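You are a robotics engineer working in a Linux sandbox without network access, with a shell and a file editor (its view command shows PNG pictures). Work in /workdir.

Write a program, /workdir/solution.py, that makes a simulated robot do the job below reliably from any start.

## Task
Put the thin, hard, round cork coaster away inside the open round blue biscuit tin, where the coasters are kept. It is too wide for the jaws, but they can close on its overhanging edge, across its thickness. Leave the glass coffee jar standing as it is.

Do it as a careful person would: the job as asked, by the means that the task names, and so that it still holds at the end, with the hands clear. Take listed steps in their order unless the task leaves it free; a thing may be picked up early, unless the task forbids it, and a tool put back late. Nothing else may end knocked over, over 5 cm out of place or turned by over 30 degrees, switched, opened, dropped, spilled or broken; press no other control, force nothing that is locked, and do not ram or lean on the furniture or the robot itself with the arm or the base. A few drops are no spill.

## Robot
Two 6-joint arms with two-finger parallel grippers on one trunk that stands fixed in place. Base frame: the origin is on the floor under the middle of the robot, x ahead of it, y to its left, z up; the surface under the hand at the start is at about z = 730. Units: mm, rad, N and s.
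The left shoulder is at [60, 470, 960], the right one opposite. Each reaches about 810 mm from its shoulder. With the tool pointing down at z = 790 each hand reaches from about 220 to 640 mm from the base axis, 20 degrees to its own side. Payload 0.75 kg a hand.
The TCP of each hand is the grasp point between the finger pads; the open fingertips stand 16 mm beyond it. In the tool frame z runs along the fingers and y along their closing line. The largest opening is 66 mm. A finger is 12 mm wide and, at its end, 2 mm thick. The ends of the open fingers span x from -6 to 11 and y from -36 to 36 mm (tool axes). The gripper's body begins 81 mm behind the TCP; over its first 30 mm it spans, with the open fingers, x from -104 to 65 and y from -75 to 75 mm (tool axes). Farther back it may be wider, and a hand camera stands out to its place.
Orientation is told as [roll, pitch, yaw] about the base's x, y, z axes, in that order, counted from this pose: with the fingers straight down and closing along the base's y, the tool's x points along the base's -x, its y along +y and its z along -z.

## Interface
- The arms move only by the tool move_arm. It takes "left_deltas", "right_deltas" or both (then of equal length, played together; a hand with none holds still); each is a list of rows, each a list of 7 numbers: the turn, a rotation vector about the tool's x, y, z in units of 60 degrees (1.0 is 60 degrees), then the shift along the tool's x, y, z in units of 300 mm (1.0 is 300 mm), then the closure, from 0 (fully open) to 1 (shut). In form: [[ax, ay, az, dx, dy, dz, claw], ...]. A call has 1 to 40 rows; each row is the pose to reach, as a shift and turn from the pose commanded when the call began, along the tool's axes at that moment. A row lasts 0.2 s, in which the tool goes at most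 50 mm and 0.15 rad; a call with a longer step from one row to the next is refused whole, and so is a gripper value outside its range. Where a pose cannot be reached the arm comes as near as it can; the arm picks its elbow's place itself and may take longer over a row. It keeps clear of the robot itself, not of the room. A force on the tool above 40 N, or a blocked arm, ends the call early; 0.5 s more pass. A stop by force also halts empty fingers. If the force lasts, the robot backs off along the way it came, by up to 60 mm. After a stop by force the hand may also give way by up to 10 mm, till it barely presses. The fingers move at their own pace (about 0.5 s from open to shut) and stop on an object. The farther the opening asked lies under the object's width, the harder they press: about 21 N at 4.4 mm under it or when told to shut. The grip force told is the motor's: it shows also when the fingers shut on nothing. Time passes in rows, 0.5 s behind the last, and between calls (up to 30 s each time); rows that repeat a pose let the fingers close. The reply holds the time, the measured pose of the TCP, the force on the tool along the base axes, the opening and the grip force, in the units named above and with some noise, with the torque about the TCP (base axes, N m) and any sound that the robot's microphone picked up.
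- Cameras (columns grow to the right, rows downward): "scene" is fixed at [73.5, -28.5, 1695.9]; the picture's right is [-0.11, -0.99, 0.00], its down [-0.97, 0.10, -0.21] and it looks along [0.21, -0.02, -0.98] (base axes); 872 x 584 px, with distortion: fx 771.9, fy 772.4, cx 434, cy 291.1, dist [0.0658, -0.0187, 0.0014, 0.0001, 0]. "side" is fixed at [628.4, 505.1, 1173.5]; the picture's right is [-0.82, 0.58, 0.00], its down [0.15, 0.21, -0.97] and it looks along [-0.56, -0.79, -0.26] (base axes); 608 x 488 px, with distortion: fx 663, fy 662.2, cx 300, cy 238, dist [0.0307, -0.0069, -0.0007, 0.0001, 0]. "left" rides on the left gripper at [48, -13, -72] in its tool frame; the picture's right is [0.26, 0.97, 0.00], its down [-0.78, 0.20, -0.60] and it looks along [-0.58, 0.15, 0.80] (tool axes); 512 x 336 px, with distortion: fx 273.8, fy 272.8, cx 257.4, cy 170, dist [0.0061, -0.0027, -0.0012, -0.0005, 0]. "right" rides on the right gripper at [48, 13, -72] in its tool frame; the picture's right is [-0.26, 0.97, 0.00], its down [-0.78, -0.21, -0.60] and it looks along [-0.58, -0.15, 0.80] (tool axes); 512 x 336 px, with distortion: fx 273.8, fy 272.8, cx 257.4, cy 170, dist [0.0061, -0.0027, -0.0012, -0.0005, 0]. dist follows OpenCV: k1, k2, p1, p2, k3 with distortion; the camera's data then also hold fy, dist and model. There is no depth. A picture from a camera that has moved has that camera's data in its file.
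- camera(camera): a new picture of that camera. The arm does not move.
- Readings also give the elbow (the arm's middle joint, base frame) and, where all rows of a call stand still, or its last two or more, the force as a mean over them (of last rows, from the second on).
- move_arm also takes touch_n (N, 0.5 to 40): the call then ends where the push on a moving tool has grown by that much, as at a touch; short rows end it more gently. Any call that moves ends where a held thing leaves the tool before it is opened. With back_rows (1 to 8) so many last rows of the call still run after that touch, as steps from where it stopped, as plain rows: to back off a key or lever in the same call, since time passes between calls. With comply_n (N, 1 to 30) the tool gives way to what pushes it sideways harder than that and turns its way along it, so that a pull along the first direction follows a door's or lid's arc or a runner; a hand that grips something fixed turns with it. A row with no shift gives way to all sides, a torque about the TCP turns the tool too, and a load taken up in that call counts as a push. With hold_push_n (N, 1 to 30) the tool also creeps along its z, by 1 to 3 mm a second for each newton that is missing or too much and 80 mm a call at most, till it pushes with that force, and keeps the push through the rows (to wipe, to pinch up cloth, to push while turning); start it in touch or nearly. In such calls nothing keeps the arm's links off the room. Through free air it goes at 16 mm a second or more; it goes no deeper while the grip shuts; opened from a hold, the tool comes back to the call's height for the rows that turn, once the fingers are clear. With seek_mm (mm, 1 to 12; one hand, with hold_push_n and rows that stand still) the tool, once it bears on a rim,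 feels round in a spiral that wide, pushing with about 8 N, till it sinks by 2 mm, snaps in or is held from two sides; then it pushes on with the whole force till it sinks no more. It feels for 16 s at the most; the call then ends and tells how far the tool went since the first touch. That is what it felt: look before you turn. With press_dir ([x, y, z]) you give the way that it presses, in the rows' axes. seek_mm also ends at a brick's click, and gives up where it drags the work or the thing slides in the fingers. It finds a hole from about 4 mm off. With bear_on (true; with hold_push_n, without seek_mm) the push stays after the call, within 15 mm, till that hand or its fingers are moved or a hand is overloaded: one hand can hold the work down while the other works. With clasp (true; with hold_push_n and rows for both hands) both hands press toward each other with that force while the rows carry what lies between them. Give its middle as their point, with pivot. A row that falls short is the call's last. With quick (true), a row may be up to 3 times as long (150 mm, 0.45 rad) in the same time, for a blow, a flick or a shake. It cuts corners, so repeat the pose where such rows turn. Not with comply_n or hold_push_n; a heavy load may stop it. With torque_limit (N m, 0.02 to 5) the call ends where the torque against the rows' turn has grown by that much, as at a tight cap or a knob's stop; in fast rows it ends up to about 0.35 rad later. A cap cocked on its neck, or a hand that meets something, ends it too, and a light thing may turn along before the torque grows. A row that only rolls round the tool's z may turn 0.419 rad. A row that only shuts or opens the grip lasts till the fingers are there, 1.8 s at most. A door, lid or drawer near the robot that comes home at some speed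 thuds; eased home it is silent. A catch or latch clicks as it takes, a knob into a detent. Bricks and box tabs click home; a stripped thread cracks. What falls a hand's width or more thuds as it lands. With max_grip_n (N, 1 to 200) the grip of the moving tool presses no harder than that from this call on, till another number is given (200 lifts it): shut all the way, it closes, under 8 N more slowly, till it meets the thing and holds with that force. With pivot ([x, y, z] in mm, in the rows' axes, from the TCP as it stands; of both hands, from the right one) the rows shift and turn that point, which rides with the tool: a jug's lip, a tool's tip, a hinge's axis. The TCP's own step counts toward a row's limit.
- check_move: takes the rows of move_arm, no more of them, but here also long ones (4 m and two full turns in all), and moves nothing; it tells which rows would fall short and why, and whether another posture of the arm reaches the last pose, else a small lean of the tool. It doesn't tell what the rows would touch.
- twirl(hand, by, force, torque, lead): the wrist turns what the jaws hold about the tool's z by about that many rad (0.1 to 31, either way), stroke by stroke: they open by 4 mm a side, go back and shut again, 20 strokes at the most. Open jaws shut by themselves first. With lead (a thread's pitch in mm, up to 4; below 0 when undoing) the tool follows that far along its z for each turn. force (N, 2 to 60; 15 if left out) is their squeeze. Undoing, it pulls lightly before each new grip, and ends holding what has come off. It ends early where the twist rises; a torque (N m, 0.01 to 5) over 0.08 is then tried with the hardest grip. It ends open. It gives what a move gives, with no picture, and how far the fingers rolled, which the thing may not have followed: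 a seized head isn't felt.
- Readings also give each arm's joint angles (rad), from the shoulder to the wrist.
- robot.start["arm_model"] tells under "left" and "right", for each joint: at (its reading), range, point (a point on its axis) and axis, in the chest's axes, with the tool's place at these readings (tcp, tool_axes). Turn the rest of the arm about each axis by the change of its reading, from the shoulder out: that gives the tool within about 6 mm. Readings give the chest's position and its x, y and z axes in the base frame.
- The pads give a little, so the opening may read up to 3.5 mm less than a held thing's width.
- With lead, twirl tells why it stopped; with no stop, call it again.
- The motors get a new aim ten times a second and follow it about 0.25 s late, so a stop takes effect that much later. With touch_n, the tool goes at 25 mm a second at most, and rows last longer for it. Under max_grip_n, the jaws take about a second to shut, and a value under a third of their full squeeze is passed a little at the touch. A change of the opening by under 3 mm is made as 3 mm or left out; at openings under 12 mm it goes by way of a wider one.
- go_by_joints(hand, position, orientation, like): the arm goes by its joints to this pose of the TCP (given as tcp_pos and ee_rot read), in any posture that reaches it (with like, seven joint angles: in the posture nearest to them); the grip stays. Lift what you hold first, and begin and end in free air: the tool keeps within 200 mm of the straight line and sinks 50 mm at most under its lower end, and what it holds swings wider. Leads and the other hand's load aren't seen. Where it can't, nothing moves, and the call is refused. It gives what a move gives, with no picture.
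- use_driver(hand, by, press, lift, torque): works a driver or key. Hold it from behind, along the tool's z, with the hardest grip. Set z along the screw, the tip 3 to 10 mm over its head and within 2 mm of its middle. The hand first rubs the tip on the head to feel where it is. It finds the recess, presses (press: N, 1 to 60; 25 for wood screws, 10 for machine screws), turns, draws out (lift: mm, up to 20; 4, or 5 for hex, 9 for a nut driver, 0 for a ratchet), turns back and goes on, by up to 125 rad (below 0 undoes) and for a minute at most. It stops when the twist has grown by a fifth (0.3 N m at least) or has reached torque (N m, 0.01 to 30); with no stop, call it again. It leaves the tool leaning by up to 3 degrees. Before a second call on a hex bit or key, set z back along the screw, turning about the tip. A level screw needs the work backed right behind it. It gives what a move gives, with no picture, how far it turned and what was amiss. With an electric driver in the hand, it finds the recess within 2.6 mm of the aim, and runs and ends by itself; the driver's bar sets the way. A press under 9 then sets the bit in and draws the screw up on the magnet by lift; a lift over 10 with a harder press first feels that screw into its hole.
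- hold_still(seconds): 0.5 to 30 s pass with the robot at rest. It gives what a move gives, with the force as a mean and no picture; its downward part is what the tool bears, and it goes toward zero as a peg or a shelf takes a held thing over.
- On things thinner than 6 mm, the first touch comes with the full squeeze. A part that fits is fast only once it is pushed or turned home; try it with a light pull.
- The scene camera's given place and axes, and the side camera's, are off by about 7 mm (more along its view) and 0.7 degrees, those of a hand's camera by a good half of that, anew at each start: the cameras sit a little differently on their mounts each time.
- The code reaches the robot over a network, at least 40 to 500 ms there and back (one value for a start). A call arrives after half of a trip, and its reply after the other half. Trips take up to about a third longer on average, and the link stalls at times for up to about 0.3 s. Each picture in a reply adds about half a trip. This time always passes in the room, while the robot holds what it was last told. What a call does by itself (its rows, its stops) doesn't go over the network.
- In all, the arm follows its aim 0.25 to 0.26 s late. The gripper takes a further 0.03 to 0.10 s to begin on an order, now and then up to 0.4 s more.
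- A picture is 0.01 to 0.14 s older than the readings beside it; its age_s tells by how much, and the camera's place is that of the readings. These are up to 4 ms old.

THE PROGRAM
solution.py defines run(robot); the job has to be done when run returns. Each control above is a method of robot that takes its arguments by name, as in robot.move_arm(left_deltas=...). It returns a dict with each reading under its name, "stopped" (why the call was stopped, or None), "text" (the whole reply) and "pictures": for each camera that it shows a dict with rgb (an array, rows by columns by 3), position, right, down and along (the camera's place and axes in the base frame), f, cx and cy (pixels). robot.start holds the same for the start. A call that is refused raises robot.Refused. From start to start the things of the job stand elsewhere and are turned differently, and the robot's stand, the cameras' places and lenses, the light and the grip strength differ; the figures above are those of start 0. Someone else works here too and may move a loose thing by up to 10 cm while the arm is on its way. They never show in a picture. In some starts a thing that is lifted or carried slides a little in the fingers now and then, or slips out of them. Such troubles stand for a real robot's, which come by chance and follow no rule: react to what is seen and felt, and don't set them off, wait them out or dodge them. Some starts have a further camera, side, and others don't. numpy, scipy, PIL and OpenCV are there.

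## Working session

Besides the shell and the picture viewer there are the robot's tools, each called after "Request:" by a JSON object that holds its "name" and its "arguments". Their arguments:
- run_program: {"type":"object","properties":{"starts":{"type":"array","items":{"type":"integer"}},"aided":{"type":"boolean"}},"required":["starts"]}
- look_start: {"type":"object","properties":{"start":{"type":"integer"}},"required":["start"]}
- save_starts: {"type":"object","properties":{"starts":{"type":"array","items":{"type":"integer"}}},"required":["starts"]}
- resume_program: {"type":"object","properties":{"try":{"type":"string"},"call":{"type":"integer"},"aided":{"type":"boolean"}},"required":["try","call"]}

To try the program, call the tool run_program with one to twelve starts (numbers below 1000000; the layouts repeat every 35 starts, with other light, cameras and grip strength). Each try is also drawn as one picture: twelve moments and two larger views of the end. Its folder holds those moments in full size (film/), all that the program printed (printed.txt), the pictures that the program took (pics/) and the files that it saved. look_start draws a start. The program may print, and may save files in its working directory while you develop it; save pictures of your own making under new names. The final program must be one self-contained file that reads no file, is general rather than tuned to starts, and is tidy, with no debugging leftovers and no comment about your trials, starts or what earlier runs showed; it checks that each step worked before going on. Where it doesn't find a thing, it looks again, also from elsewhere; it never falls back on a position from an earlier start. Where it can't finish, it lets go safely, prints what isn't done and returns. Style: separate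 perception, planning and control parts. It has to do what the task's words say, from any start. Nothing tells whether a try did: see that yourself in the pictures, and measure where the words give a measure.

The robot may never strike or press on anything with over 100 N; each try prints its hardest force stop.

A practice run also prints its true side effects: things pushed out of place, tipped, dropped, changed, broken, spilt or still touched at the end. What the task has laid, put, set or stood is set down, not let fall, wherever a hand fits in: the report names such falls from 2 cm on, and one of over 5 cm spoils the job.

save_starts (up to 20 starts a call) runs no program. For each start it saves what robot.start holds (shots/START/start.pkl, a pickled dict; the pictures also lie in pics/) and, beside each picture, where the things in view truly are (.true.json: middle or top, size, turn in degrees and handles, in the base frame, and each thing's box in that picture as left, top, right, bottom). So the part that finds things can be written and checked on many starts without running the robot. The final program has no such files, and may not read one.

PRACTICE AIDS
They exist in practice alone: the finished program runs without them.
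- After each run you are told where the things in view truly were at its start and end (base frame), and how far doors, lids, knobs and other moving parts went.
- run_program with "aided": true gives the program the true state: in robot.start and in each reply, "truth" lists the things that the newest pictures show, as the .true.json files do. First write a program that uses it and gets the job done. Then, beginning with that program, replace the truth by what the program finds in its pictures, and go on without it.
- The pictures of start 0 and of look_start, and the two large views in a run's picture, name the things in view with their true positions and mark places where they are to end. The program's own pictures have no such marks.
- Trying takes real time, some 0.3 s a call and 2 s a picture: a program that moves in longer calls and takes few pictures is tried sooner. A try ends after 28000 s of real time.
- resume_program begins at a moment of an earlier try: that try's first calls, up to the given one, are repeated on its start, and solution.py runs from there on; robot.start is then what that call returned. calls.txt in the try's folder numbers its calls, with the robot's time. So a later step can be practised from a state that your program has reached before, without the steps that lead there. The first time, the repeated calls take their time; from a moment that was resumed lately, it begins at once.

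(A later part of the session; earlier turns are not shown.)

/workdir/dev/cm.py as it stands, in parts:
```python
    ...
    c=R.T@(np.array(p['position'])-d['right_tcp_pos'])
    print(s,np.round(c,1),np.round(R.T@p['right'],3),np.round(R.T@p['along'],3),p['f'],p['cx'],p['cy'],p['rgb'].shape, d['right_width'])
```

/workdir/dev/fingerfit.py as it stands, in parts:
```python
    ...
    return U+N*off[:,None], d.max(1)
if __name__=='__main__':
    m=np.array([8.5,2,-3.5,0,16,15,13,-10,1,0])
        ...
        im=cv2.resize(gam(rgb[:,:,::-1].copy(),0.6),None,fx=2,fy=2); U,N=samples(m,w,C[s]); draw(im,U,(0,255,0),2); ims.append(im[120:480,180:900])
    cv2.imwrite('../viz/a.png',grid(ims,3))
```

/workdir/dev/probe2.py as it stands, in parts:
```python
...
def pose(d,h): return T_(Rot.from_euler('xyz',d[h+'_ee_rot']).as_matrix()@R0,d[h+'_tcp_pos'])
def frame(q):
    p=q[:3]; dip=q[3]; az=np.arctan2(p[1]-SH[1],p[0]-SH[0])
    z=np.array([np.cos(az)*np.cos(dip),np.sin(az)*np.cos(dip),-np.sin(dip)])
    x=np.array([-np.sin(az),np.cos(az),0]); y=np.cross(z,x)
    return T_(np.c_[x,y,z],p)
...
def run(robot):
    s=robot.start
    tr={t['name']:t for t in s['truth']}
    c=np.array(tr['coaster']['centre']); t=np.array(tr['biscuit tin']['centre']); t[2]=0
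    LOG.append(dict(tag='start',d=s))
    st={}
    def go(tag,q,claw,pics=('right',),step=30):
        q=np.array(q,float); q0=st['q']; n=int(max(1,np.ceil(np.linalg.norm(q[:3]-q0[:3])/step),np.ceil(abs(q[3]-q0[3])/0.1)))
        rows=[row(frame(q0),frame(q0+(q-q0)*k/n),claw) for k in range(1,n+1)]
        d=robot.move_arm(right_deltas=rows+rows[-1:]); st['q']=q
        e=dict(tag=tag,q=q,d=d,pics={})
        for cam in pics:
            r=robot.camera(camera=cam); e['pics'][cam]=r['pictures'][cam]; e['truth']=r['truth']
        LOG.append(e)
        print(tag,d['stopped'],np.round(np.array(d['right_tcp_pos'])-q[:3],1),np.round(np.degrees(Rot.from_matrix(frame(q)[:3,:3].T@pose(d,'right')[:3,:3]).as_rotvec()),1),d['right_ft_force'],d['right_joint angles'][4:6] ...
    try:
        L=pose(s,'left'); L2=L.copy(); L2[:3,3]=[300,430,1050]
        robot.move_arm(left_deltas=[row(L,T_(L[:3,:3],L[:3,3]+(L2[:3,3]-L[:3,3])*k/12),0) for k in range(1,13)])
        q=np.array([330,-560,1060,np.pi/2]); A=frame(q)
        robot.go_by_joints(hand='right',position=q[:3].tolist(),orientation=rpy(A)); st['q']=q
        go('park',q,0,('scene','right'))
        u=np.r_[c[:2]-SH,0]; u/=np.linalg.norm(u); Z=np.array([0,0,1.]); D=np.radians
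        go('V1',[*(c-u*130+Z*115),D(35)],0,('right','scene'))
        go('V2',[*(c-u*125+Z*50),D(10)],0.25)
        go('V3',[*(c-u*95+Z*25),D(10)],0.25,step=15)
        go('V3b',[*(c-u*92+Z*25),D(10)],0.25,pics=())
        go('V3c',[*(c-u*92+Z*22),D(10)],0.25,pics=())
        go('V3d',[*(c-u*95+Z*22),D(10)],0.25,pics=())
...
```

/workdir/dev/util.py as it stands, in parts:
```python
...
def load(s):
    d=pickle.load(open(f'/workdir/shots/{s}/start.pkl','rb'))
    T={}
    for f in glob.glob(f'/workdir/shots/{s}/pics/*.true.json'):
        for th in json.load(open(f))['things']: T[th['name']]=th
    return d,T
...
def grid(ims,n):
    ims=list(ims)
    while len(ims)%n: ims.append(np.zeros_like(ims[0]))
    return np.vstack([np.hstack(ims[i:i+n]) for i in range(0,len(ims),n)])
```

View /workdir/viz/a.png

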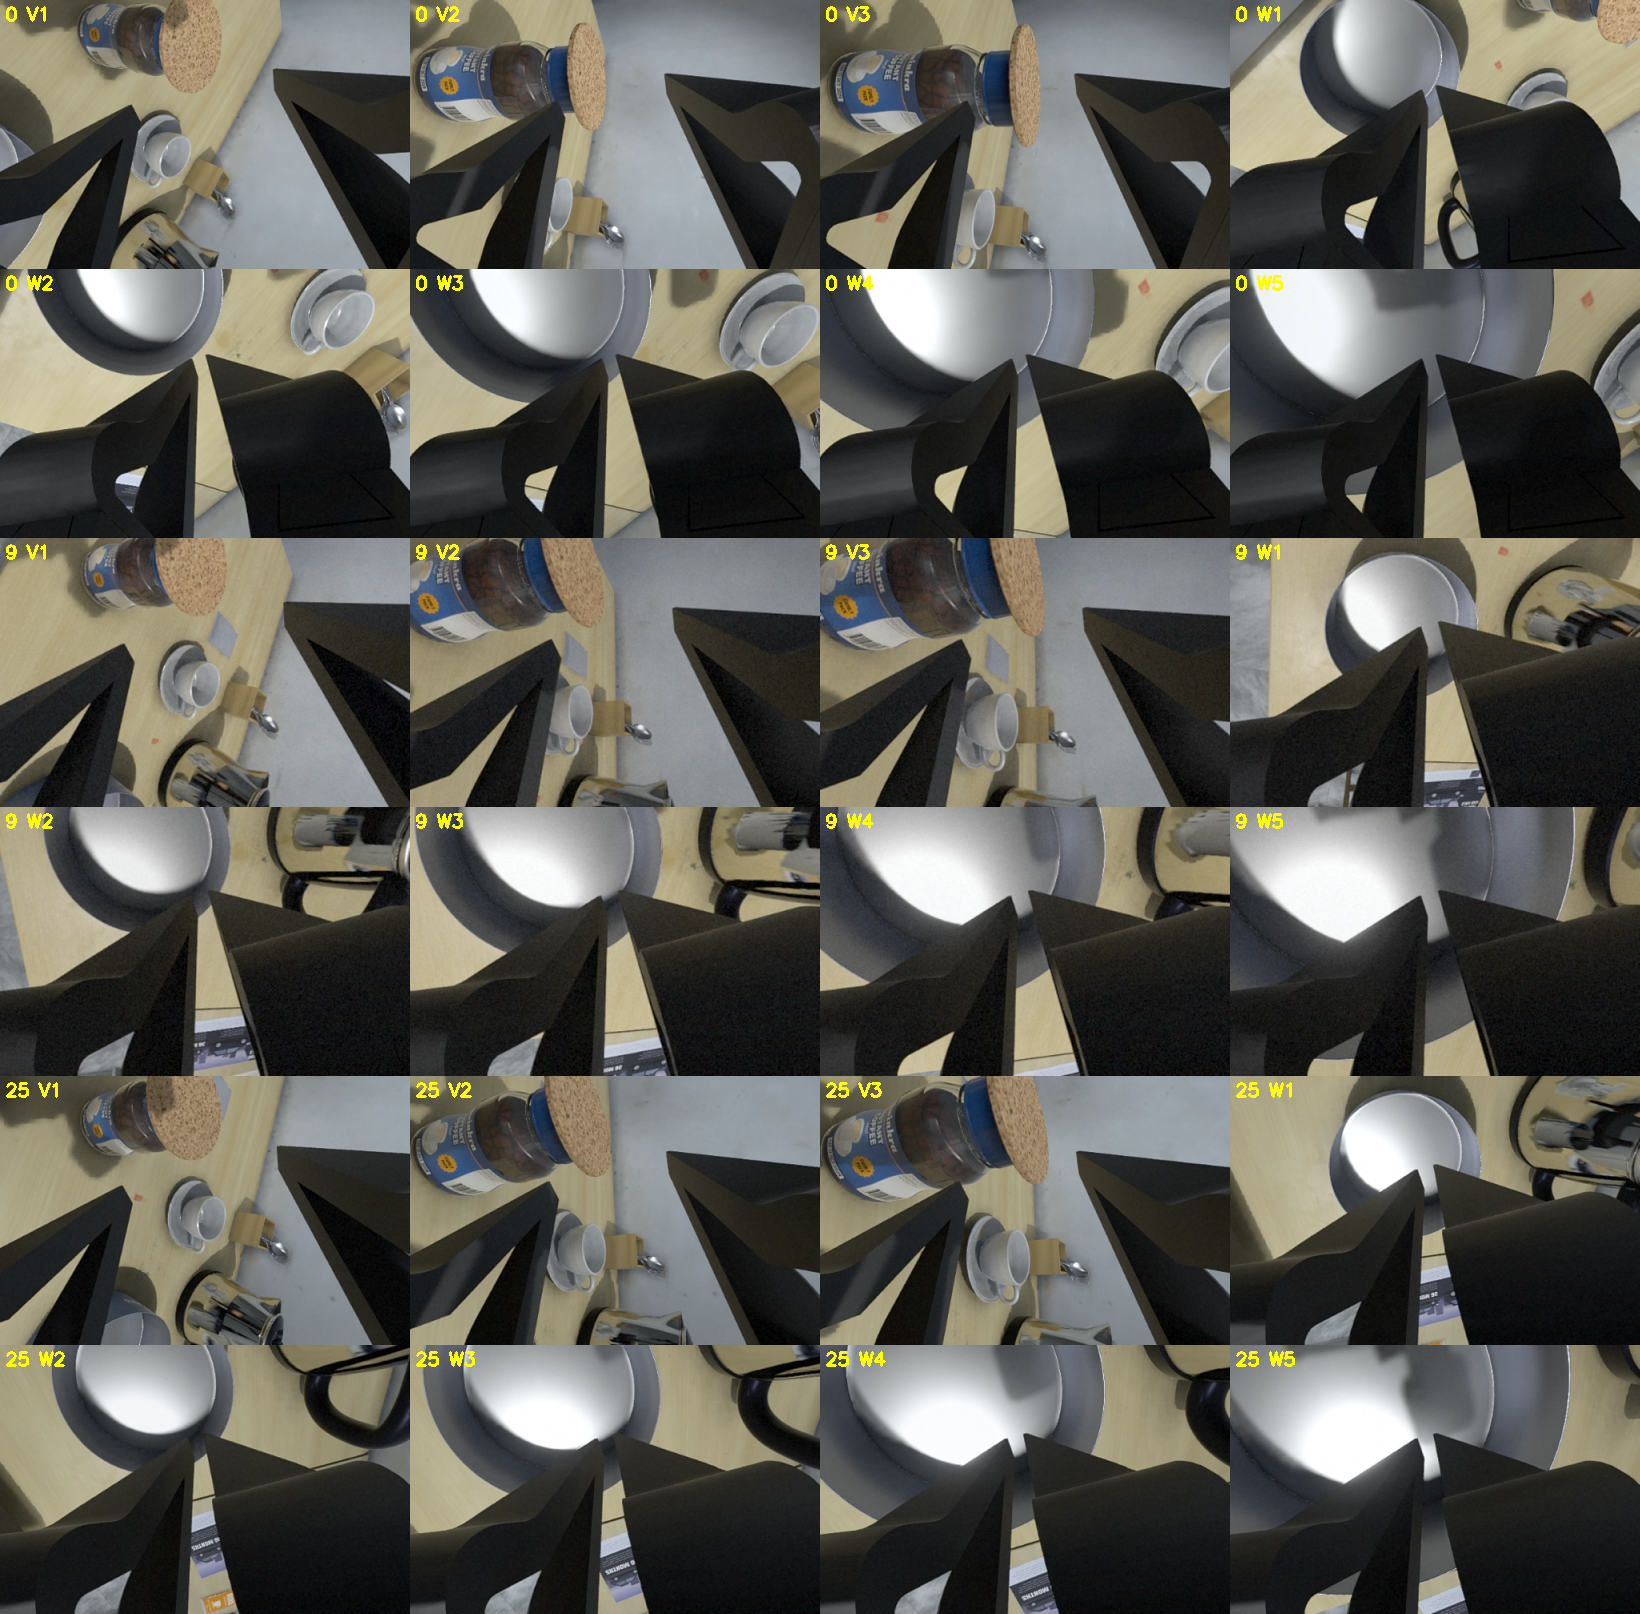

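```bash
mkdir -p /workdir/src; cd /workdir/src; cat > a_head.py <<'EOF'
"""Put the cork coaster, which lies on the coffee jar, away in the biscuit tin.

The right hand pinches the coaster's overhanging edge, carries it to the tin, stands it on the
tin's floor and lets it slide down the lower finger until it lies flat.  The scene camera finds
things roughly.  The hand camera, calibrated on the fingers, measures them relative to the hand.
Lengths are in mm and angles in rad.
"""
from dataclasses import dataclass, replace

import cv2
import numpy as np
from scipy.ndimage import map_coordinates, uniform_filter1d
from scipy.optimize import least_squares
from scipy.spatial.transform import Rotation

UP = np.array([0.0, 0.0, 1.0])


@dataclass(frozen=True)
class Cylinder:
    """A round thing's size, and the colour step by which its outline shows."""
    radius: float
    height: float
    colour: tuple  # weights on log R, G, B: higher on the thing than round it
    step: float


COASTER = Cylinder(50.0, 6.0, (1, -1, 0), 0.12)
LID = Cylinder(33.0, 26.0, (-1, 0, 1), 0.35)
TIN = Cylinder(98.0, 85.0, (0, -1, 1), 0.2)
TABLE_Z = 730.0
TIN_FLOOR = 4.0

JAW_OPEN = 66.0
TIP_X, TIP_Z = 3.0, 16.0  # the middle of a fingertip in the tool frame


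def unit(v):
    return v / np.linalg.norm(v, axis=-1, keepdims=True)


def turn(rotvec):
    return Rotation.from_rotvec(rotvec).as_matrix()


def lattice(*axes):
    return np.stack(np.meshgrid(*axes, indexing="ij"), -1).reshape(-1, len(axes))


def span(half, step):
    return step * np.arange(-round(half / step), round(half / step) + 1)


EOF
cat > b_percep.py <<'EOF'
# ---------------------------------------------------------------------------------- perception

# A finger as (x, distance from its gripping face at the tip, z) in the tool frame.
FINGER_EDGES = np.array([[[13.53, 13.1, -10], [8.04, 2.26, 16]],
                         [[8.04, 0, 16], [-1.68, 0, 16]],
                         [[-1.68, 0, 16], [-10.97, 2.58, -10]]])
FINGER_BODY = np.array([[9, 3, 17], [9, 0, 17], [-2, 0, 17], [15, 14, -10], [19, 21, -28], [19, 4, -28],
                        [-24, 5, -45], [-24, 26, -45]], float)
FINGER_KNUCKLE = np.array([[x, y, z] for x, z in ((19, -28), (27, -40), (27, -50), (-24, -50)) for y in (3, 27)], float)


@dataclass
class View:
    """A picture with its camera's pose; a hand camera turns about its pivot, the TCP."""
    picture: dict
    position: np.ndarray
    axes: np.ndarray  # rows: right, down, along
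    pivot: np.ndarray
    hidden: np.ndarray  # pixels in which something stands in the way

    @classmethod
    def of(cls, picture):
        position = np.array(picture["position"], float)
        axes = np.array([picture["right"], picture["down"], picture["along"]], float)
        return cls(picture, position, axes, position, np.zeros(picture["rgb"].shape[:2], np.uint8))

    def turned(self, rotvec):
        r = turn(rotvec)
        return replace(self, position=self.pivot + r @ (self.position - self.pivot), axes=self.axes @ r.T)

    def project(self, points):
        p = self.picture
        c = (points - self.position) @ self.axes.T
        depth = np.maximum(c[..., 2], 1.0)
        x, y = c[..., 0] / depth, c[..., 1] / depth
        k1, k2, p1, p2, k3 = p.get("dist", (0,) * 5)
        r2 = np.minimum(x * x + y * y, 2.0)
        radial = 1 + r2 * (k1 + r2 * (k2 + r2 * k3))
        u = x * radial + 2 * p1 * x * y + p2 * (r2 + 2 * x * x)
        v = y * radial + 2 * p2 * x * y + p1 * (r2 + 2 * y * y)
        return np.stack([p["f"] * u + p["cx"], p.get("fy", p["f"]) * v + p["cy"]], -1)

    def shows(self, pixels, border=3):
        rows, columns = self.hidden.shape
        u, v = pixels[..., 0], pixels[..., 1]
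        inside = (u >= border) & (u < columns - border) & (v >= border) & (v < rows - border)
        return inside & (self.hidden[np.clip(v, 0, rows - 1).astype(int), np.clip(u, 0, columns - 1).astype(int)] == 0)

    def behind(self, points, margin):
        """The same view with the convex body round these points counted as standing in the way."""
        hull = cv2.convexHull(np.clip(self.project(points), -5000, 5000).round().astype(np.int32))
        hidden = self.hidden.copy()
        cv2.fillConvexPoly(hidden, hull, 1)
        cv2.polylines(hidden, [hull], True, 1, 2 * margin + 1)
        return replace(self, hidden=hidden)

    def channel(self, weights, blur=1.0):
        """A mix of the logarithms of R, G and B; weights that add up to 0 cancel shadows."""
        rgb = cv2.GaussianBlur(self.picture["rgb"].astype(np.float32), (0, 0), blur)
        return np.log(rgb + 10) @ np.array(weights, np.float32)


@dataclass
class Sighting:
    """Where a cylinder is, and how far the hand is turned from its reading if the cylinder is upright."""
    centre: np.ndarray
    hand_error: np.ndarray
    support: float  # share of the visible outline that lies on an edge
    visible: float  # share of the outline that is in view


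def sample(image, pixels, order=1):
    return map_coordinates(image, [pixels[..., 1], pixels[..., 0]], order=order, mode="nearest")


def edge_normals(view, points, tangents):
    pixels = view.project(points)
    along = unit(view.project(points + 0.1 * tangents) - pixels + 1e-12)
    return pixels, np.stack([along[..., 1], -along[..., 0]], -1)


def contrast(view, image, pixels, normals, margin, step):
    """How well outlines part high values inside from low ones outside, from -1 to 1."""
    drop = sample(image, pixels - margin * normals, 0) - sample(image, pixels + margin * normals, 0)
    seen = view.shows(pixels)
    return (np.clip(drop / step, -1, 1) * seen).sum(-1) / np.maximum(seen.sum(-1), 0.6 * seen.shape[-1])


def find_edges(view, image, pixels, normals, reach, step):
    """The best fall of the image along each normal: its pixel, and whether it is a clear one."""
    offsets = span(reach + 3, 0.5)
    across = np.stack([-normals[:, 1], normals[:, 0]], -1)
    lines = pixels[:, None] + offsets[:, None] * normals[:, None]
    profile = np.mean([sample(image, lines + k * across[:, None]) for k in (-2, 0, 2)], 0)
    smooth = uniform_filter1d(profile, 5, axis=1)
    fall, offsets = smooth[:, :-8] - smooth[:, 8:], offsets[4:-4]
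    usable = view.shows(lines[:, :-8], 0) & view.shows(lines[:, 8:], 0)
    rank = np.tanh(fall / (1.5 * step)) * (1 - 0.25 * (offsets / (reach + 1)) ** 2)
    near = np.abs(offsets - offsets[np.where(usable, rank, -2).argmax(1), None]) <= 2
    peak = np.where(near & usable, fall, 0).max(1)
    weight = np.clip(fall - 0.6 * peak[:, None], 0, None) * near * usable + 1e-12
    offset = (weight * offsets).sum(1) / weight.sum(1)
    return pixels + offset[:, None] * normals, (peak > 0.45 * step) & view.shows(pixels)


def rim_directions(count):
    angles = 2 * np.pi * np.arange(count) / count
    return np.stack([np.cos(angles), np.sin(angles), np.zeros(count)], -1)


def cylinder_points(shape, centre):
    ring = centre + shape.radius * rim_directions(48)
    return np.vstack([ring + UP * shape.height / 2, ring - UP * shape.height / 2])


def outline(view, shape, centres, count):
    """Points and tangents of upright cylinders' outlines, relative to their centres."""
    out = rim_directions(count)
    to_camera = view.position - centres
    side = np.where(to_camera[..., 2:] >= 0, 1.0, -1.0)
    wall_in_view = to_camera @ out.T > shape.radius
    lift = np.where(wall_in_view, -side, side) * shape.height / 2
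    sense = np.where(wall_in_view & (np.abs(to_camera[..., 2:]) < shape.height / 2), -side, -side)
    return shape.radius * out + lift[..., None] * UP, sense[..., None] * np.cross(UP, out)


def search(view, shape, centres, margin, count=32):
    """Of the candidate centres, those at which the cylinder's outline fits best, best first."""
    image = view.channel(shape.colour, blur=max(1.0, margin / 2.5))
    centres = centres[view.shows(view.project(centres), border=-60) | ~view.shows(view.project(centres), 0)]
    scores = []
    for part in np.array_split(centres, len(centres) // 4000 + 1):
        points, tangents = outline(view, shape, part, count)
        pixels, normals = edge_normals(view, part[:, None] + points, tangents)
        scores.append(contrast(view, image, pixels, normals, margin, shape.step))
    scores, best = np.concatenate(scores), []
    while len(best) < 3 and scores.max(initial=0) > 0.2:
        best.append(centres[scores.argmax()])
        scores[np.linalg.norm((centres - best[-1])[:, :2], axis=1) < 0.5 * shape.radius] = 0
    return best


def fit(views, shape, centre, hand_error, centre_slack, error_slack, reaches=(12, 8, 5, 3), count=120):
    """Fit an upright cylinder's outline to the edges in all views; the slacks weigh the first guess."""
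    images = [view.channel(shape.colour) for view in views]
    guess = np.r_[centre, hand_error]
    slack = np.r_[np.broadcast_to(centre_slack, 3), np.broadcast_to(error_slack, 3)]
    state = guess
    for reach in reaches:
        marks = []
        for view, image in zip(views, images):
            turned = view.turned(state[3:])
            points, tangents = outline(turned, shape, state[:3], count)
            pixels, normals = edge_normals(turned, state[:3] + points, tangents)
            edges, clear = find_edges(turned, image, pixels, normals, reach, shape.step)
            marks.append((view, points[clear], tangents[clear], edges[clear], turned.shows(pixels).sum()))

        def misses(x):
            parts = []
            for view, points, tangents, edges, _ in marks:
                pixels, normals = edge_normals(view.turned(x[3:]), x[:3] + points, tangents)
                parts.append(((edges - pixels) * normals).sum(1))
            return np.concatenate(parts)

        scale = reach / 4
        state = least_squares(lambda x: np.r_[soften(misses(x), scale), (x - guess) / slack], state,
                              x_scale=[1, 1, 1, 0.005, 0.005, 0.005], max_nfev=15).x
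    view, points, _, _, seen = marks[-1]
    on_edge = np.abs(misses(state)[-len(points):]) < 1.5 if len(points) else []
    return Sighting(state[:3], state[3:], np.sum(on_edge) / max(seen, 1), seen / count)


def soften(misses, scale):
    """Residuals whose squares grow only logarithmically beyond the scale."""
    return np.sign(misses) * scale * np.sqrt(np.log1p((misses / scale) ** 2))


def fingers(points, opening):
    """Points given on one finger, placed on both fingers of the tool."""
    return [(points + [0, opening / 2, 0]) * [1, side, 1] for side in (-1, 1)]


def finger_outline(opening):
    points, tangents = [], []
    for side, edges in zip((-1, 1), fingers(FINGER_EDGES, opening)):
        for (start, end), count in zip(edges, (14, 7, 14)):
            points.append(start + np.linspace(0.12, 0.88, count)[:, None] * (end - start))
            tangents.append(np.tile(-side * unit(end - start), (count, 1)))
    return np.vstack(points), np.vstack(tangents)


def calibrate_mount(nominal, shots):
    """The hand camera's true pose in the tool frame, from the fingers' outlines in (picture, opening) shots."""
    darkness = (-1 / 3,) * 3
    views = [replace(nominal, picture=picture) for picture, _ in shots]
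    outlines = [finger_outline(opening) for _, opening in shots]
    images = [view.channel(darkness, 0.8) for view in views]

    def mounted(view, x):
        return replace(view, position=view.position + x[:3], axes=view.axes @ turn(x[3:]).T)

    shifts = lattice(span(12, 1.2), span(12, 1.2), span(20, 2.0)) @ nominal.axes
    scores = 0
    for view, image, (points, tangents) in zip(views, images, outlines):
        pixels, normals = edge_normals(view, points - shifts[:, None], tangents)
        scores = scores + contrast(view, image, pixels, normals, 3, 0.6)
    state = np.r_[shifts[scores.argmax()], 0, 0, 0]
    slack = np.array([10, 10, 10, 0.005, 0.005, 0.005])
    for reach in (5, 3, 2):
        found = [find_edges(view, image, *edge_normals(mounted(view, state), *lines), reach, 0.5)
                 for view, image, lines in zip(views, images, outlines)]

        def misses(x):
            parts = []
            for view, lines, (edges, clear) in zip(views, outlines, found):
                pixels, normals = edge_normals(mounted(view, x), *lines)
                parts.append(((edges - pixels) * normals).sum(1)[clear])
            return np.concatenate(parts)

        state = least_squares(lambda x: np.r_[2 * soften(misses(x), reach / 4), x / slack], state, x_scale=slack).x
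    support = np.sum(np.abs(misses(state)) < 1) / sum(len(points) for points, _ in outlines)
    return mounted(nominal, state), support


EOF
cat > ../dev/ev1.py <<'EOF'
import sys,time; from util import *
exec(open('../src/a_head.py').read()+open('../src/b_percep.py').read())
from probe2 import pose
def nominal_mount(pic,d):
    T=pose(d,'right'); v=View.of(pic); R=T[:3,:3]
    return replace(v,position=R.T@(v.position-T[:3,3]),axes=v.axes@R,pivot=np.zeros(3))
def handview(mount,nom,pic,w):
    v=View.of(pic); 
    R=Rotation.from_matrix(v.axes.T@nom.axes).as_matrix(); p=v.position-R@nom.position
    m=replace(mount,picture=pic)
    for part in fingers(FINGER_BODY,w)+fingers(FINGER_KNUCKLE,w): m=m.behind(part,3)
    return replace(m,position=p+R@mount.position,axes=mount.axes@R.T,pivot=p),R,p
def show(v,shape,s,tag):
    im=gam(v.picture['rgb'][:,:,::-1].copy()); im[v.hidden>0]=im[v.hidden>0]//2+np.array([60,0,0],np.uint8)
    t=v.turned(s.hand_error); P,Tn=outline(t,shape,s.centre,60); u,n=edge_normals(t,s.centre+P,Tn)
    for a,b in zip(u,n):
        if np.abs(a).max()<2000: cv2.line(im,tuple(a.round().astype(int)),tuple((a+4*b).round().astype(int)),(0,255,0))
    cv2.putText(im,tag,(5,20),0,0.6,(0,255,255),2); return im
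if __name__=='__main__':
  ims=[]
  for s in (0,1,3,6,9,12,14,18,25,34):
    L=pickle.load(open(f'../runs/005_start{s}/log.pkl','rb')); E={e['tag']:e for e in L}
    st=L[0]['d']; nom=nominal_mount(st['pictures']['right'],st)
    t0=time.time(); mount,sup=calibrate_mount(nom,[(st['pictures']['right'],66),(E['park']['pics']['right'],66),(E['V1']['pics']['right'],66)])
    print('==',s,'mount',np.round(mount.position-nom.position,1),round(sup,2),round(time.time()-t0,1))
    for tags,shape,name in ((('V1','V2','V3','V3e'),COASTER,'coaster'),(('W1','W2','W3','W4'),TIN,'biscuit tin')):
        prev=None; vs=[]
        for tag in tags:
            e=E[tag]; tr=np.array([t for t in e['truth'] if t['name']==name][0]['centre'])
            v,R,p=handview(mount,nom,e['pics']['right'],e['d']['right_width']); vs.append(v)
            if prev is None:
                c=search(v,shape,tr+lattice(span(48,4),span(48,4),span(24,6)),6)[0]; he=np.zeros(3)
            else: c,he=prev.centre,prev.hand_error
            f=fit([v],shape,c,he,30,[.06,.06,.001]); prev=f
            out=f'{tag:4s} dX {np.round(f.centre-tr,1)} E {np.round(np.degrees(f.hand_error),1)} sup {f.support:.2f} vis {f.visible:.2f}'
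            if len(vs)>1:
                g=fit(vs[-2:] if shape is COASTER else vs,shape,f.centre,f.hand_error,30,.06,reaches=(8,5,3)); out+=f' | multi dX {np.round(g.centre-tr,1)} E {np.round(np.degrees(g.hand_error),1)} sup {g.support:.2f}'
            print(out)
            if s in(0,9,34) and tag in('V1','V3','W1','W4'): ims.append(show(v,shape,f,f'{s} {tag}'))
  cv2.imwrite('../viz/a.png',grid(ims,4))
EOF
cd ../dev; python3 ev1.py
```

```text
== 0 mount [-1.5  0.3 -4. ] 1.0 0.4
V1   dX [ 23.8 -14.2  -3.7] E [-3.9 -7.5  0. ] sup 1.00 vis 0.81
V2   dX [ 32.6 -15.3  -4.5] E [-4. -7.  0.] sup 1.00 vis 1.00 | multi dX [ 39.4 -33.5   0.9] E [-5.  -8.5 -9.9] sup 0.57
V3   dX [ 31.2 -14.1  -2.3] E [-3.5 -7.3  0. ] sup 0.90 vis 1.00 | multi dX [ 26.9 -10.2  -2.2] E [-3.2 -7.5  3.1] sup 0.92
V3e  dX [ 30.8 -14.1  -2.2] E [-3.5 -7.3  0. ] sup 0.90 vis 1.00 | multi dX [ 29.1 -11.7  -2.3] E [-3.4 -7.4  1.8] sup 0.89
W1   dX [-11.5  -4.5   0.5] E [-1.2 -4.3 -0. ] sup 1.00 vis 0.46
W2   dX [0.8 6.5 1.5] E [-1.6 -5.9 -0. ] sup 0.98 vis 0.46 | multi dX [2.3 4.3 1.2] E [-1.1 -5.9 11.2] sup 1.00
W3   dX [-1.9  2.   1.3] E [-2.5 -5.  -0. ] sup 0.97 vis 0.29 | multi dX [ 1.2 -1.3  1.8] E [-2.4 -5.6 10.8] sup 1.00
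W4   dX [ 1.3 -0.7  0.4] E [-3.  -5.8 -0. ] sup 1.00 vis 0.13 | multi dX [ 1.  -1.7  1.6] E [-2.5 -5.5 10.8] sup 0.88
== 1 mount [4.  8.4 1.7] 1.0 0.4
V1   dX [  1.2   2.7 -11.9] E [ 5.8  3.3 -0. ] sup 1.00 vis 0.93
V2   dX [  5.6   5.3 -17.9] E [ 4.3  3.8 -0. ] sup 0.88 vis 1.00 | multi dX [ 15.2  -2.8 -11.3] E [ 6.1  3.1 -6.4] sup 0.78
V3   dX [ -0.3   7.1 -17.9] E [ 3.2  3.1 -0. ] sup 0.91 vis 0.86 | multi dX [-24.4  13.3 -17.1] E [ 4.1  4.4 13.3] sup 0.73
V3e  dX [ -0.2   6.8 -17.7] E [ 3.4  3.  -0. ] sup 0.92 vis 0.88 | multi dX [  2.6   6.7 -18.3] E [ 3.4  3.2 -1.5] sup 0.96
W1   dX [11.7 -0.1 -8. ] E [4.8 1.6 0. ] sup 0.79 vis 0.58
W2   dX [ 3.2 -5.4 -5.8] E [4.6 2.2 0. ] sup 0.85 vis 0.52 | multi dX [ 14.6 -12.6  -5.1] E [ 3.3 -0.8 -5.1] sup 0.73
W3   dX [ 10.1 -10.3  -5. ] E [3.6 0.4 0. ] sup 0.87 vis 0.46 | multi dX [  5.7 -11.8  -4.6] E [ 3.2  0.9 -5.2] sup 0.87
W4   dX [11.3 -8.  -6.3] E [ 4.5 -0.6  0. ] sup 1.00 vis 0.21 | multi dX [ 3.7 -9.4 -5.2] E [ 3.8  1.4 -5.2] sup 1.00
== 3 mount [-1.6  0.5  1.4] 1.0 0.4
V1   dX [ 2.6  0.7 -1.2] E [-0.7 -1.2  0. ] sup 1.00 vis 0.67
V2   dX [ 1.2  5.6 -4.8] E [-1.4 -0.   0. ] sup 0.97 vis 0.74 | multi dX [-32.8  16.2   0.9] E [ 0.4 -0.1 14.4] sup 0.93
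V3   dX [-3.1  3.1 -0.3] E [-0.7 -0.8  0. ] sup 0.99 vis 0.69 | multi dX [-2.   2.9 -0.6] E [-0.7 -0.7 -0.5] sup 0.98
V3e  dX [-3.2  3.1 -0.2] E [-0.7 -0.8  0. ] sup 0.96 vis 0.69 | multi dX [-3.5  3.  -0.1] E [-0.7 -0.9  0.1] sup 0.98
W1   dX [-9.2 11.1 -5.4] E [ 3.3  2.6 -0. ] sup 1.00 vis 0.58
W2   dX [-2.8 15.1 -1.3] E [ 3.7  0.7 -0. ] sup 1.00 vis 0.42 | multi dX [-7.5  9.5 -3.6] E [2.8 2.2 0.1] sup 0.75
W3   dX [ 4.7  6.9 -1.4] E [ 2.2 -1.6  0. ] sup 1.00 vis 0.36 | multi dX [-2.8  0.5 -1.1] E [0.4 0.9 0.3] sup 1.00
W4   dX [39.7 61.9 -1.4] E [ 2.2 -1.6  0. ] sup 0.00 vis 0.17 | multi dX [32.2 55.5 -1.1] E [0.4 0.9 0.3] sup 0.00
== 6 mount [  9.5  -0.1 -13.6] 0.93 0.4
V1   dX [ 20.7 -18.2  -6.3] E [-1.3 -4.3  0. ] sup 1.00 vis 1.00
V2   dX [ 86.5 -32.5 -25.2] E [ 1.7  4.4 -0. ] sup 0.56 vis 1.00 | multi dX [ 70.3  -7.8 -28.1] E [-1.2  4.5 12.4] sup 0.89
V3   dX [ 40.1 -26.2  -5.3] E [-0.1 -1.5 -0. ] sup 0.90 vis 1.00 | multi dX [34.1 -9.7 -8.4] E [-0.3 -0.7  8.7] sup 0.95
V3e  dX [ 38.2 -26.6  -4.1] E [ 0.1 -1.7 -0. ] sup 0.89 vis 1.00 | multi dX [ 38.8 -27.6  -4.1] E [ 0.1 -1.8 -0.6] sup 0.89
W1   dX [-3.   7.9 -6.6] E [-2.1 -3.7 -0. ] sup 0.86 vis 0.60
W2   dX [-0.1  9.7 -3.2] E [-2.9 -2.8  0. ] sup 0.91 vis 0.57 | multi dX [ 2.7  0.8 -3.6] E [-4.3 -3.6  6.2] sup 0.94
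W3   dX [-1.9 -0.2 -2.5] E [-4.5 -2.2  0. ] sup 0.94 vis 0.41 | multi dX [ 2.2 -7.3 -2.3] E [-6.3 -3.4  5.8] sup 0.94
W4   dX [-2.7 -3.1 -1.4] E [-4.1 -1.6  0. ] sup 1.00 vis 0.21 | multi dX [  1.4 -11.1  -1.5] E [-7.2 -3.1  6. ] sup 0.85
== 9 mount [-5.3 -1.   5.8] 1.0 0.4
V1   dX [-1.8  5.9 -2.2] E [ 1.4  0.  -0. ] sup 1.00 vis 0.62
V2   dX [-11.6   9.8  -2.3] E [ 0.6 -0.3 -0. ] sup 0.99 vis 0.62 | multi dX [-11.2  17.7  -0.4] E [3.7 0.9 3.7] sup 0.36
V3   dX [-14.5   8.2  -0.5] E [ 1.1 -0.3 -0. ] sup 1.00 vis 0.58 | multi dX [-11.2   9.2  -1.8] E [ 0.8 -0.1 -0.6] sup 1.00
V3e  dX [-15.2   7.6  -0.1] E [ 1.2 -0.4 -0. ] sup 1.00 vis 0.58 | multi dX [-14.2   7.6  -0.3] E [ 1.2 -0.3 -0.4] sup 1.00
W1   dX [-2.5  4.7 -3.4] E [ 3.1  1.2 -0. ] sup 1.00 vis 0.53
W2   dX [-0.2  1.8 -1.1] E [ 2.3  0.2 -0. ] sup 0.96 vis 0.40 | multi dX [-2.4  3.7 -2. ] E [ 3.1  0.8 -1.2] sup 0.94
W3   dX [-2.3 -2.2 -0.3] E [ 1.3  0.9 -0. ] sup 1.00 vis 0.32 | multi dX [-1.9  4.1 -1.1] E [ 3.1  0.7 -1.1] sup 0.97
W4   dX [-1.9 -0.7 -0. ] E [ 1.   0.8 -0. ] sup 1.00 vis 0.11 | multi dX [-1.1  4.6 -0.9] E [ 3.3  0.5 -1.1] sup 1.00
== 12 mount [-0.9  1.1 -2.5] 0.98 0.4
V1   dX [12.8 -4.8 -5. ] E [ 2.3 -1.8 -0. ] sup 0.99 vis 0.84
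V2   dX [ -7.6 -33.6  16.8] E [ 7.2  1.1 -0. ] sup 0.52 vis 0.95 | multi dX [  5.7 -31.   13.5] E [ 5.2 -1.  -3.3] sup 0.55
V3   dX [ 6.7 -8.  -5.1] E [-1.4 -3.6  0. ] sup 0.70 vis 0.82 | multi dX [-8.2  0.5 -8. ] E [-1.8 -2.6 11. ] sup 0.68
V3e  dX [  2.5 -11.    0. ] E [ 1.1 -4.1  0. ] sup 0.74 vis 0.81 | multi dX [-1.5 -7.6 -1. ] E [ 0.9 -4.1  3.7] sup 0.76
W1   dX [-9.8 -0.6 -4. ] E [ 3.4  1.1 -0. ] sup 0.70 vis 0.56
W2   dX [-14.2   9.3   1.4] E [ 4.4  0.8 -0. ] sup 0.88 vis 0.43 | multi dX [12.7 -4.3  0.4] E [ 1.4 -5.4  1.3] sup 0.89
W3   dX [-8.7  7.9 -0.3] E [ 5.1  0.3 -0. ] sup 1.00 vis 0.28 | multi dX [ 3.7 -6.1  0. ] E [ 0.9 -3.3  1.2] sup 1.00
W4   dX [-6.4  3.4 -0.9] E [ 4.5  0.5 -0. ] sup 1.00 vis 0.15 | multi dX [-8.5  5.9 -1.3] E [5.2 1.  0.1] sup 1.00
== 14 mount [ 1.7 -1.3 -0. ] 1.0 0.4
V1   dX [ 24.4 -10.9  -3.2] E [-2.  -6.9  0. ] sup 1.00 vis 0.82
V2   dX [ 33.5 -13.7  -3. ] E [-2.8 -6.7  0. ] sup 0.99 vis 1.00 | multi dX [ 45.1 -30.    1.9] E [ -3.   -8.3 -10.8] sup 0.44
V3   dX [ 31.6 -13.2  -1.5] E [-2.3 -6.5  0. ] sup 0.98 vis 1.00 | multi dX [ 27.5 -10.4  -1.2] E [-2.  -6.7  2.8] sup 0.97
V3e  dX [ 31.3 -12.9  -1.4] E [-2.1 -6.4  0. ] sup 1.00 vis 1.00 | multi dX [26.4 -8.2 -1.8] E [-2.  -6.5  4. ] sup 1.00
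W1   dX [-20.8  -2.   -5.2] E [-0.6 -0.9 -0. ] sup 0.97 vis 0.53
W2   dX [-10.3   9.    0.5] E [-0.9 -2.2  0. ] sup 0.98 vis 0.54 | multi dX [ 0.9 -0.9 -0.2] E [-2.3 -4.5 10.2] sup 0.97
W3   dX [-5.3  2.1  0.7] E [-1.9 -3.  -0. ] sup 0.98 vis 0.36 | multi dX [ 1.2 -6.4  1.1] E [-3.6 -4.4 10. ] sup 0.98
W4   dX [-2.8 -1.8  0.2] E [-2.4 -3.1 -0. ] sup 1.00 vis 0.17 | multi dX [ 2.1 -7.1  1.1] E [-3.8 -4.6 10. ] sup 1.00
== 18 mount [-4.4  0.6  4.3] 0.96 0.4
V1   dX [-4.2 12.   3.8] E [-0.6  0.2 -0. ] sup 1.00 vis 0.57
V2   dX [ 9.3 42.8 10.6] E [ -1.9 -11.7   0. ] sup 0.47 vis 0.46 | multi dX [53.5 43.4 -4.7] E [ -5.9 -13.8   3.1] sup 0.44
V3   dX [-42.   14.9  11.1] E [-2.1 -2.5 -0. ] sup 0.98 vis 0.41 | multi dX [-64.6   2.6  18.6] E [-0.8 -4.4  1.1] sup 0.98
V3e  dX [-39.6  16.4   9.8] E [-2.1 -2.  -0. ] sup 1.00 vis 0.42 | multi dX [-29.1  21.1   6.5] E [-2.3 -1.1 -1.1] sup 1.00
W1   dX [-1.5  9.3 -2.3] E [2.  3.4 0. ] sup 1.00 vis 0.53
W2   dX [ 4.9 10.3 -0.4] E [2.2 2.1 0. ] sup 1.00 vis 0.39 | multi dX [ 2.3 11.7 -0.5] E [2.5 2.7 0.9] sup 0.98
W3   dX [ 9.  12.  -0.4] E [2.5 0.1 0. ] sup 1.00 vis 0.31 | multi dX [-2.   7.2 -0.1] E [1.4 3.7 0.4] sup 1.00
W4   dX [ 5.7 10.8 -0.6] E [1.9 0.3 0. ] sup 1.00 vis 0.14 | multi dX [-1.3  8.9  0.1] E [1.8 3.5 0.5] sup 0.94
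== 25 mount [-4.3  1.3  4.9] 0.99 0.4
V1   dX [-6.1  7.   4.5] E [ 2.   2.4 -0. ] sup 1.00 vis 0.67
V2   dX [-1.7 12.1 -6.6] E [ 1.   5.8 -0. ] sup 1.00 vis 0.74 | multi dX [-6.2  6.5  2.7] E [ 2.2  3.7 -1.1] sup 0.95
V3   dX [-7.5  8.2  1.7] E [ 1.7  3.8 -0. ] sup 1.00 vis 0.66 | multi dX [-9.9  8.4  2.5] E [2.  3.9 0.7] sup 0.99
V3e  dX [-7.   8.2  1.7] E [1.7 3.8 0. ] sup 1.00 vis 0.66 | multi dX [-7.2  6.   2.9] E [ 1.9  3.6 -1.4] sup 0.96
W1   dX [ 6.1  9.9 -3.4] E [3.6 1.  0. ] sup 1.00 vis 0.56
W2   dX [ 0.2  0.  -0.9] E [ 2.2  0.7 -0. ] sup 0.98 vis 0.42 | multi dX [ 1.6  6.1 -1.4] E [ 3.3  0.2 -6.3] sup 1.00
W3   dX [ 0.4 -0.4 -0.2] E [ 2.3  0.6 -0. ] sup 1.00 vis 0.34 | multi dX [-1.1  2.5 -0.4] E [ 2.4  0.8 -6.6] sup 1.00
W4   dX [-1.  -0.9  0. ] E [ 1.8  1.  -0. ] sup 0.94 vis 0.15 | multi dX [-0.7  2.4 -0.3] E [ 2.4  0.7 -6.6] sup 1.00
== 34 mount [-6.3 -0.4  9.2] 0.94 0.4
V1   dX [ 2.9  3.  -2.6] E [ 1.  -1.2 -0. ] sup 0.97 vis 0.76
V2   dX [ 2.6  3.  -7.9] E [-1.5 -2.2  0. ] sup 0.95 vis 0.88 | multi dX [-18.1   8.9  -4.3] E [ 0.6 -1.5  9.3] sup 0.52
V3   dX [ 2.4  4.5 -6.9] E [-1.2 -1.7  0. ] sup 0.98 vis 0.83 | multi dX [ 1.   3.  -4.9] E [-0.6 -2.3  0.2] sup 0.94
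V3e  dX [ 2.8  4.8 -7.3] E [-1.1 -1.4  0. ] sup 0.97 vis 0.83 | multi dX [ 2.6  4.6 -7.1] E [-1.2 -1.6 -0.1] sup 0.98
W1   dX [-6.1  6.7 -3. ] E [ 2.2  1.1 -0. ] sup 1.00 vis 0.56
W2   dX [-1.2 15.  -0.8] E [ 3.4 -0.1 -0. ] sup 1.00 vis 0.38 | multi dX [-4.1  7.4 -2.1] E [2.1 0.9 1.6] sup 0.85
W3   dX [-1.8 11.4 -0.9] E [ 3.3  0.  -0. ] sup 1.00 vis 0.27 | multi dX [-4.8  3.7 -0.4] E [1.1 1.1 1.6] sup 1.00
W4   dX [-0.1  7.6 -1.7] E [ 3.2  0.1 -0. ] sup 0.93 vis 0.12 | multi dX [-3.9  3.6 -0.4] E [1.1 0.9 1.6] sup 1.00
```

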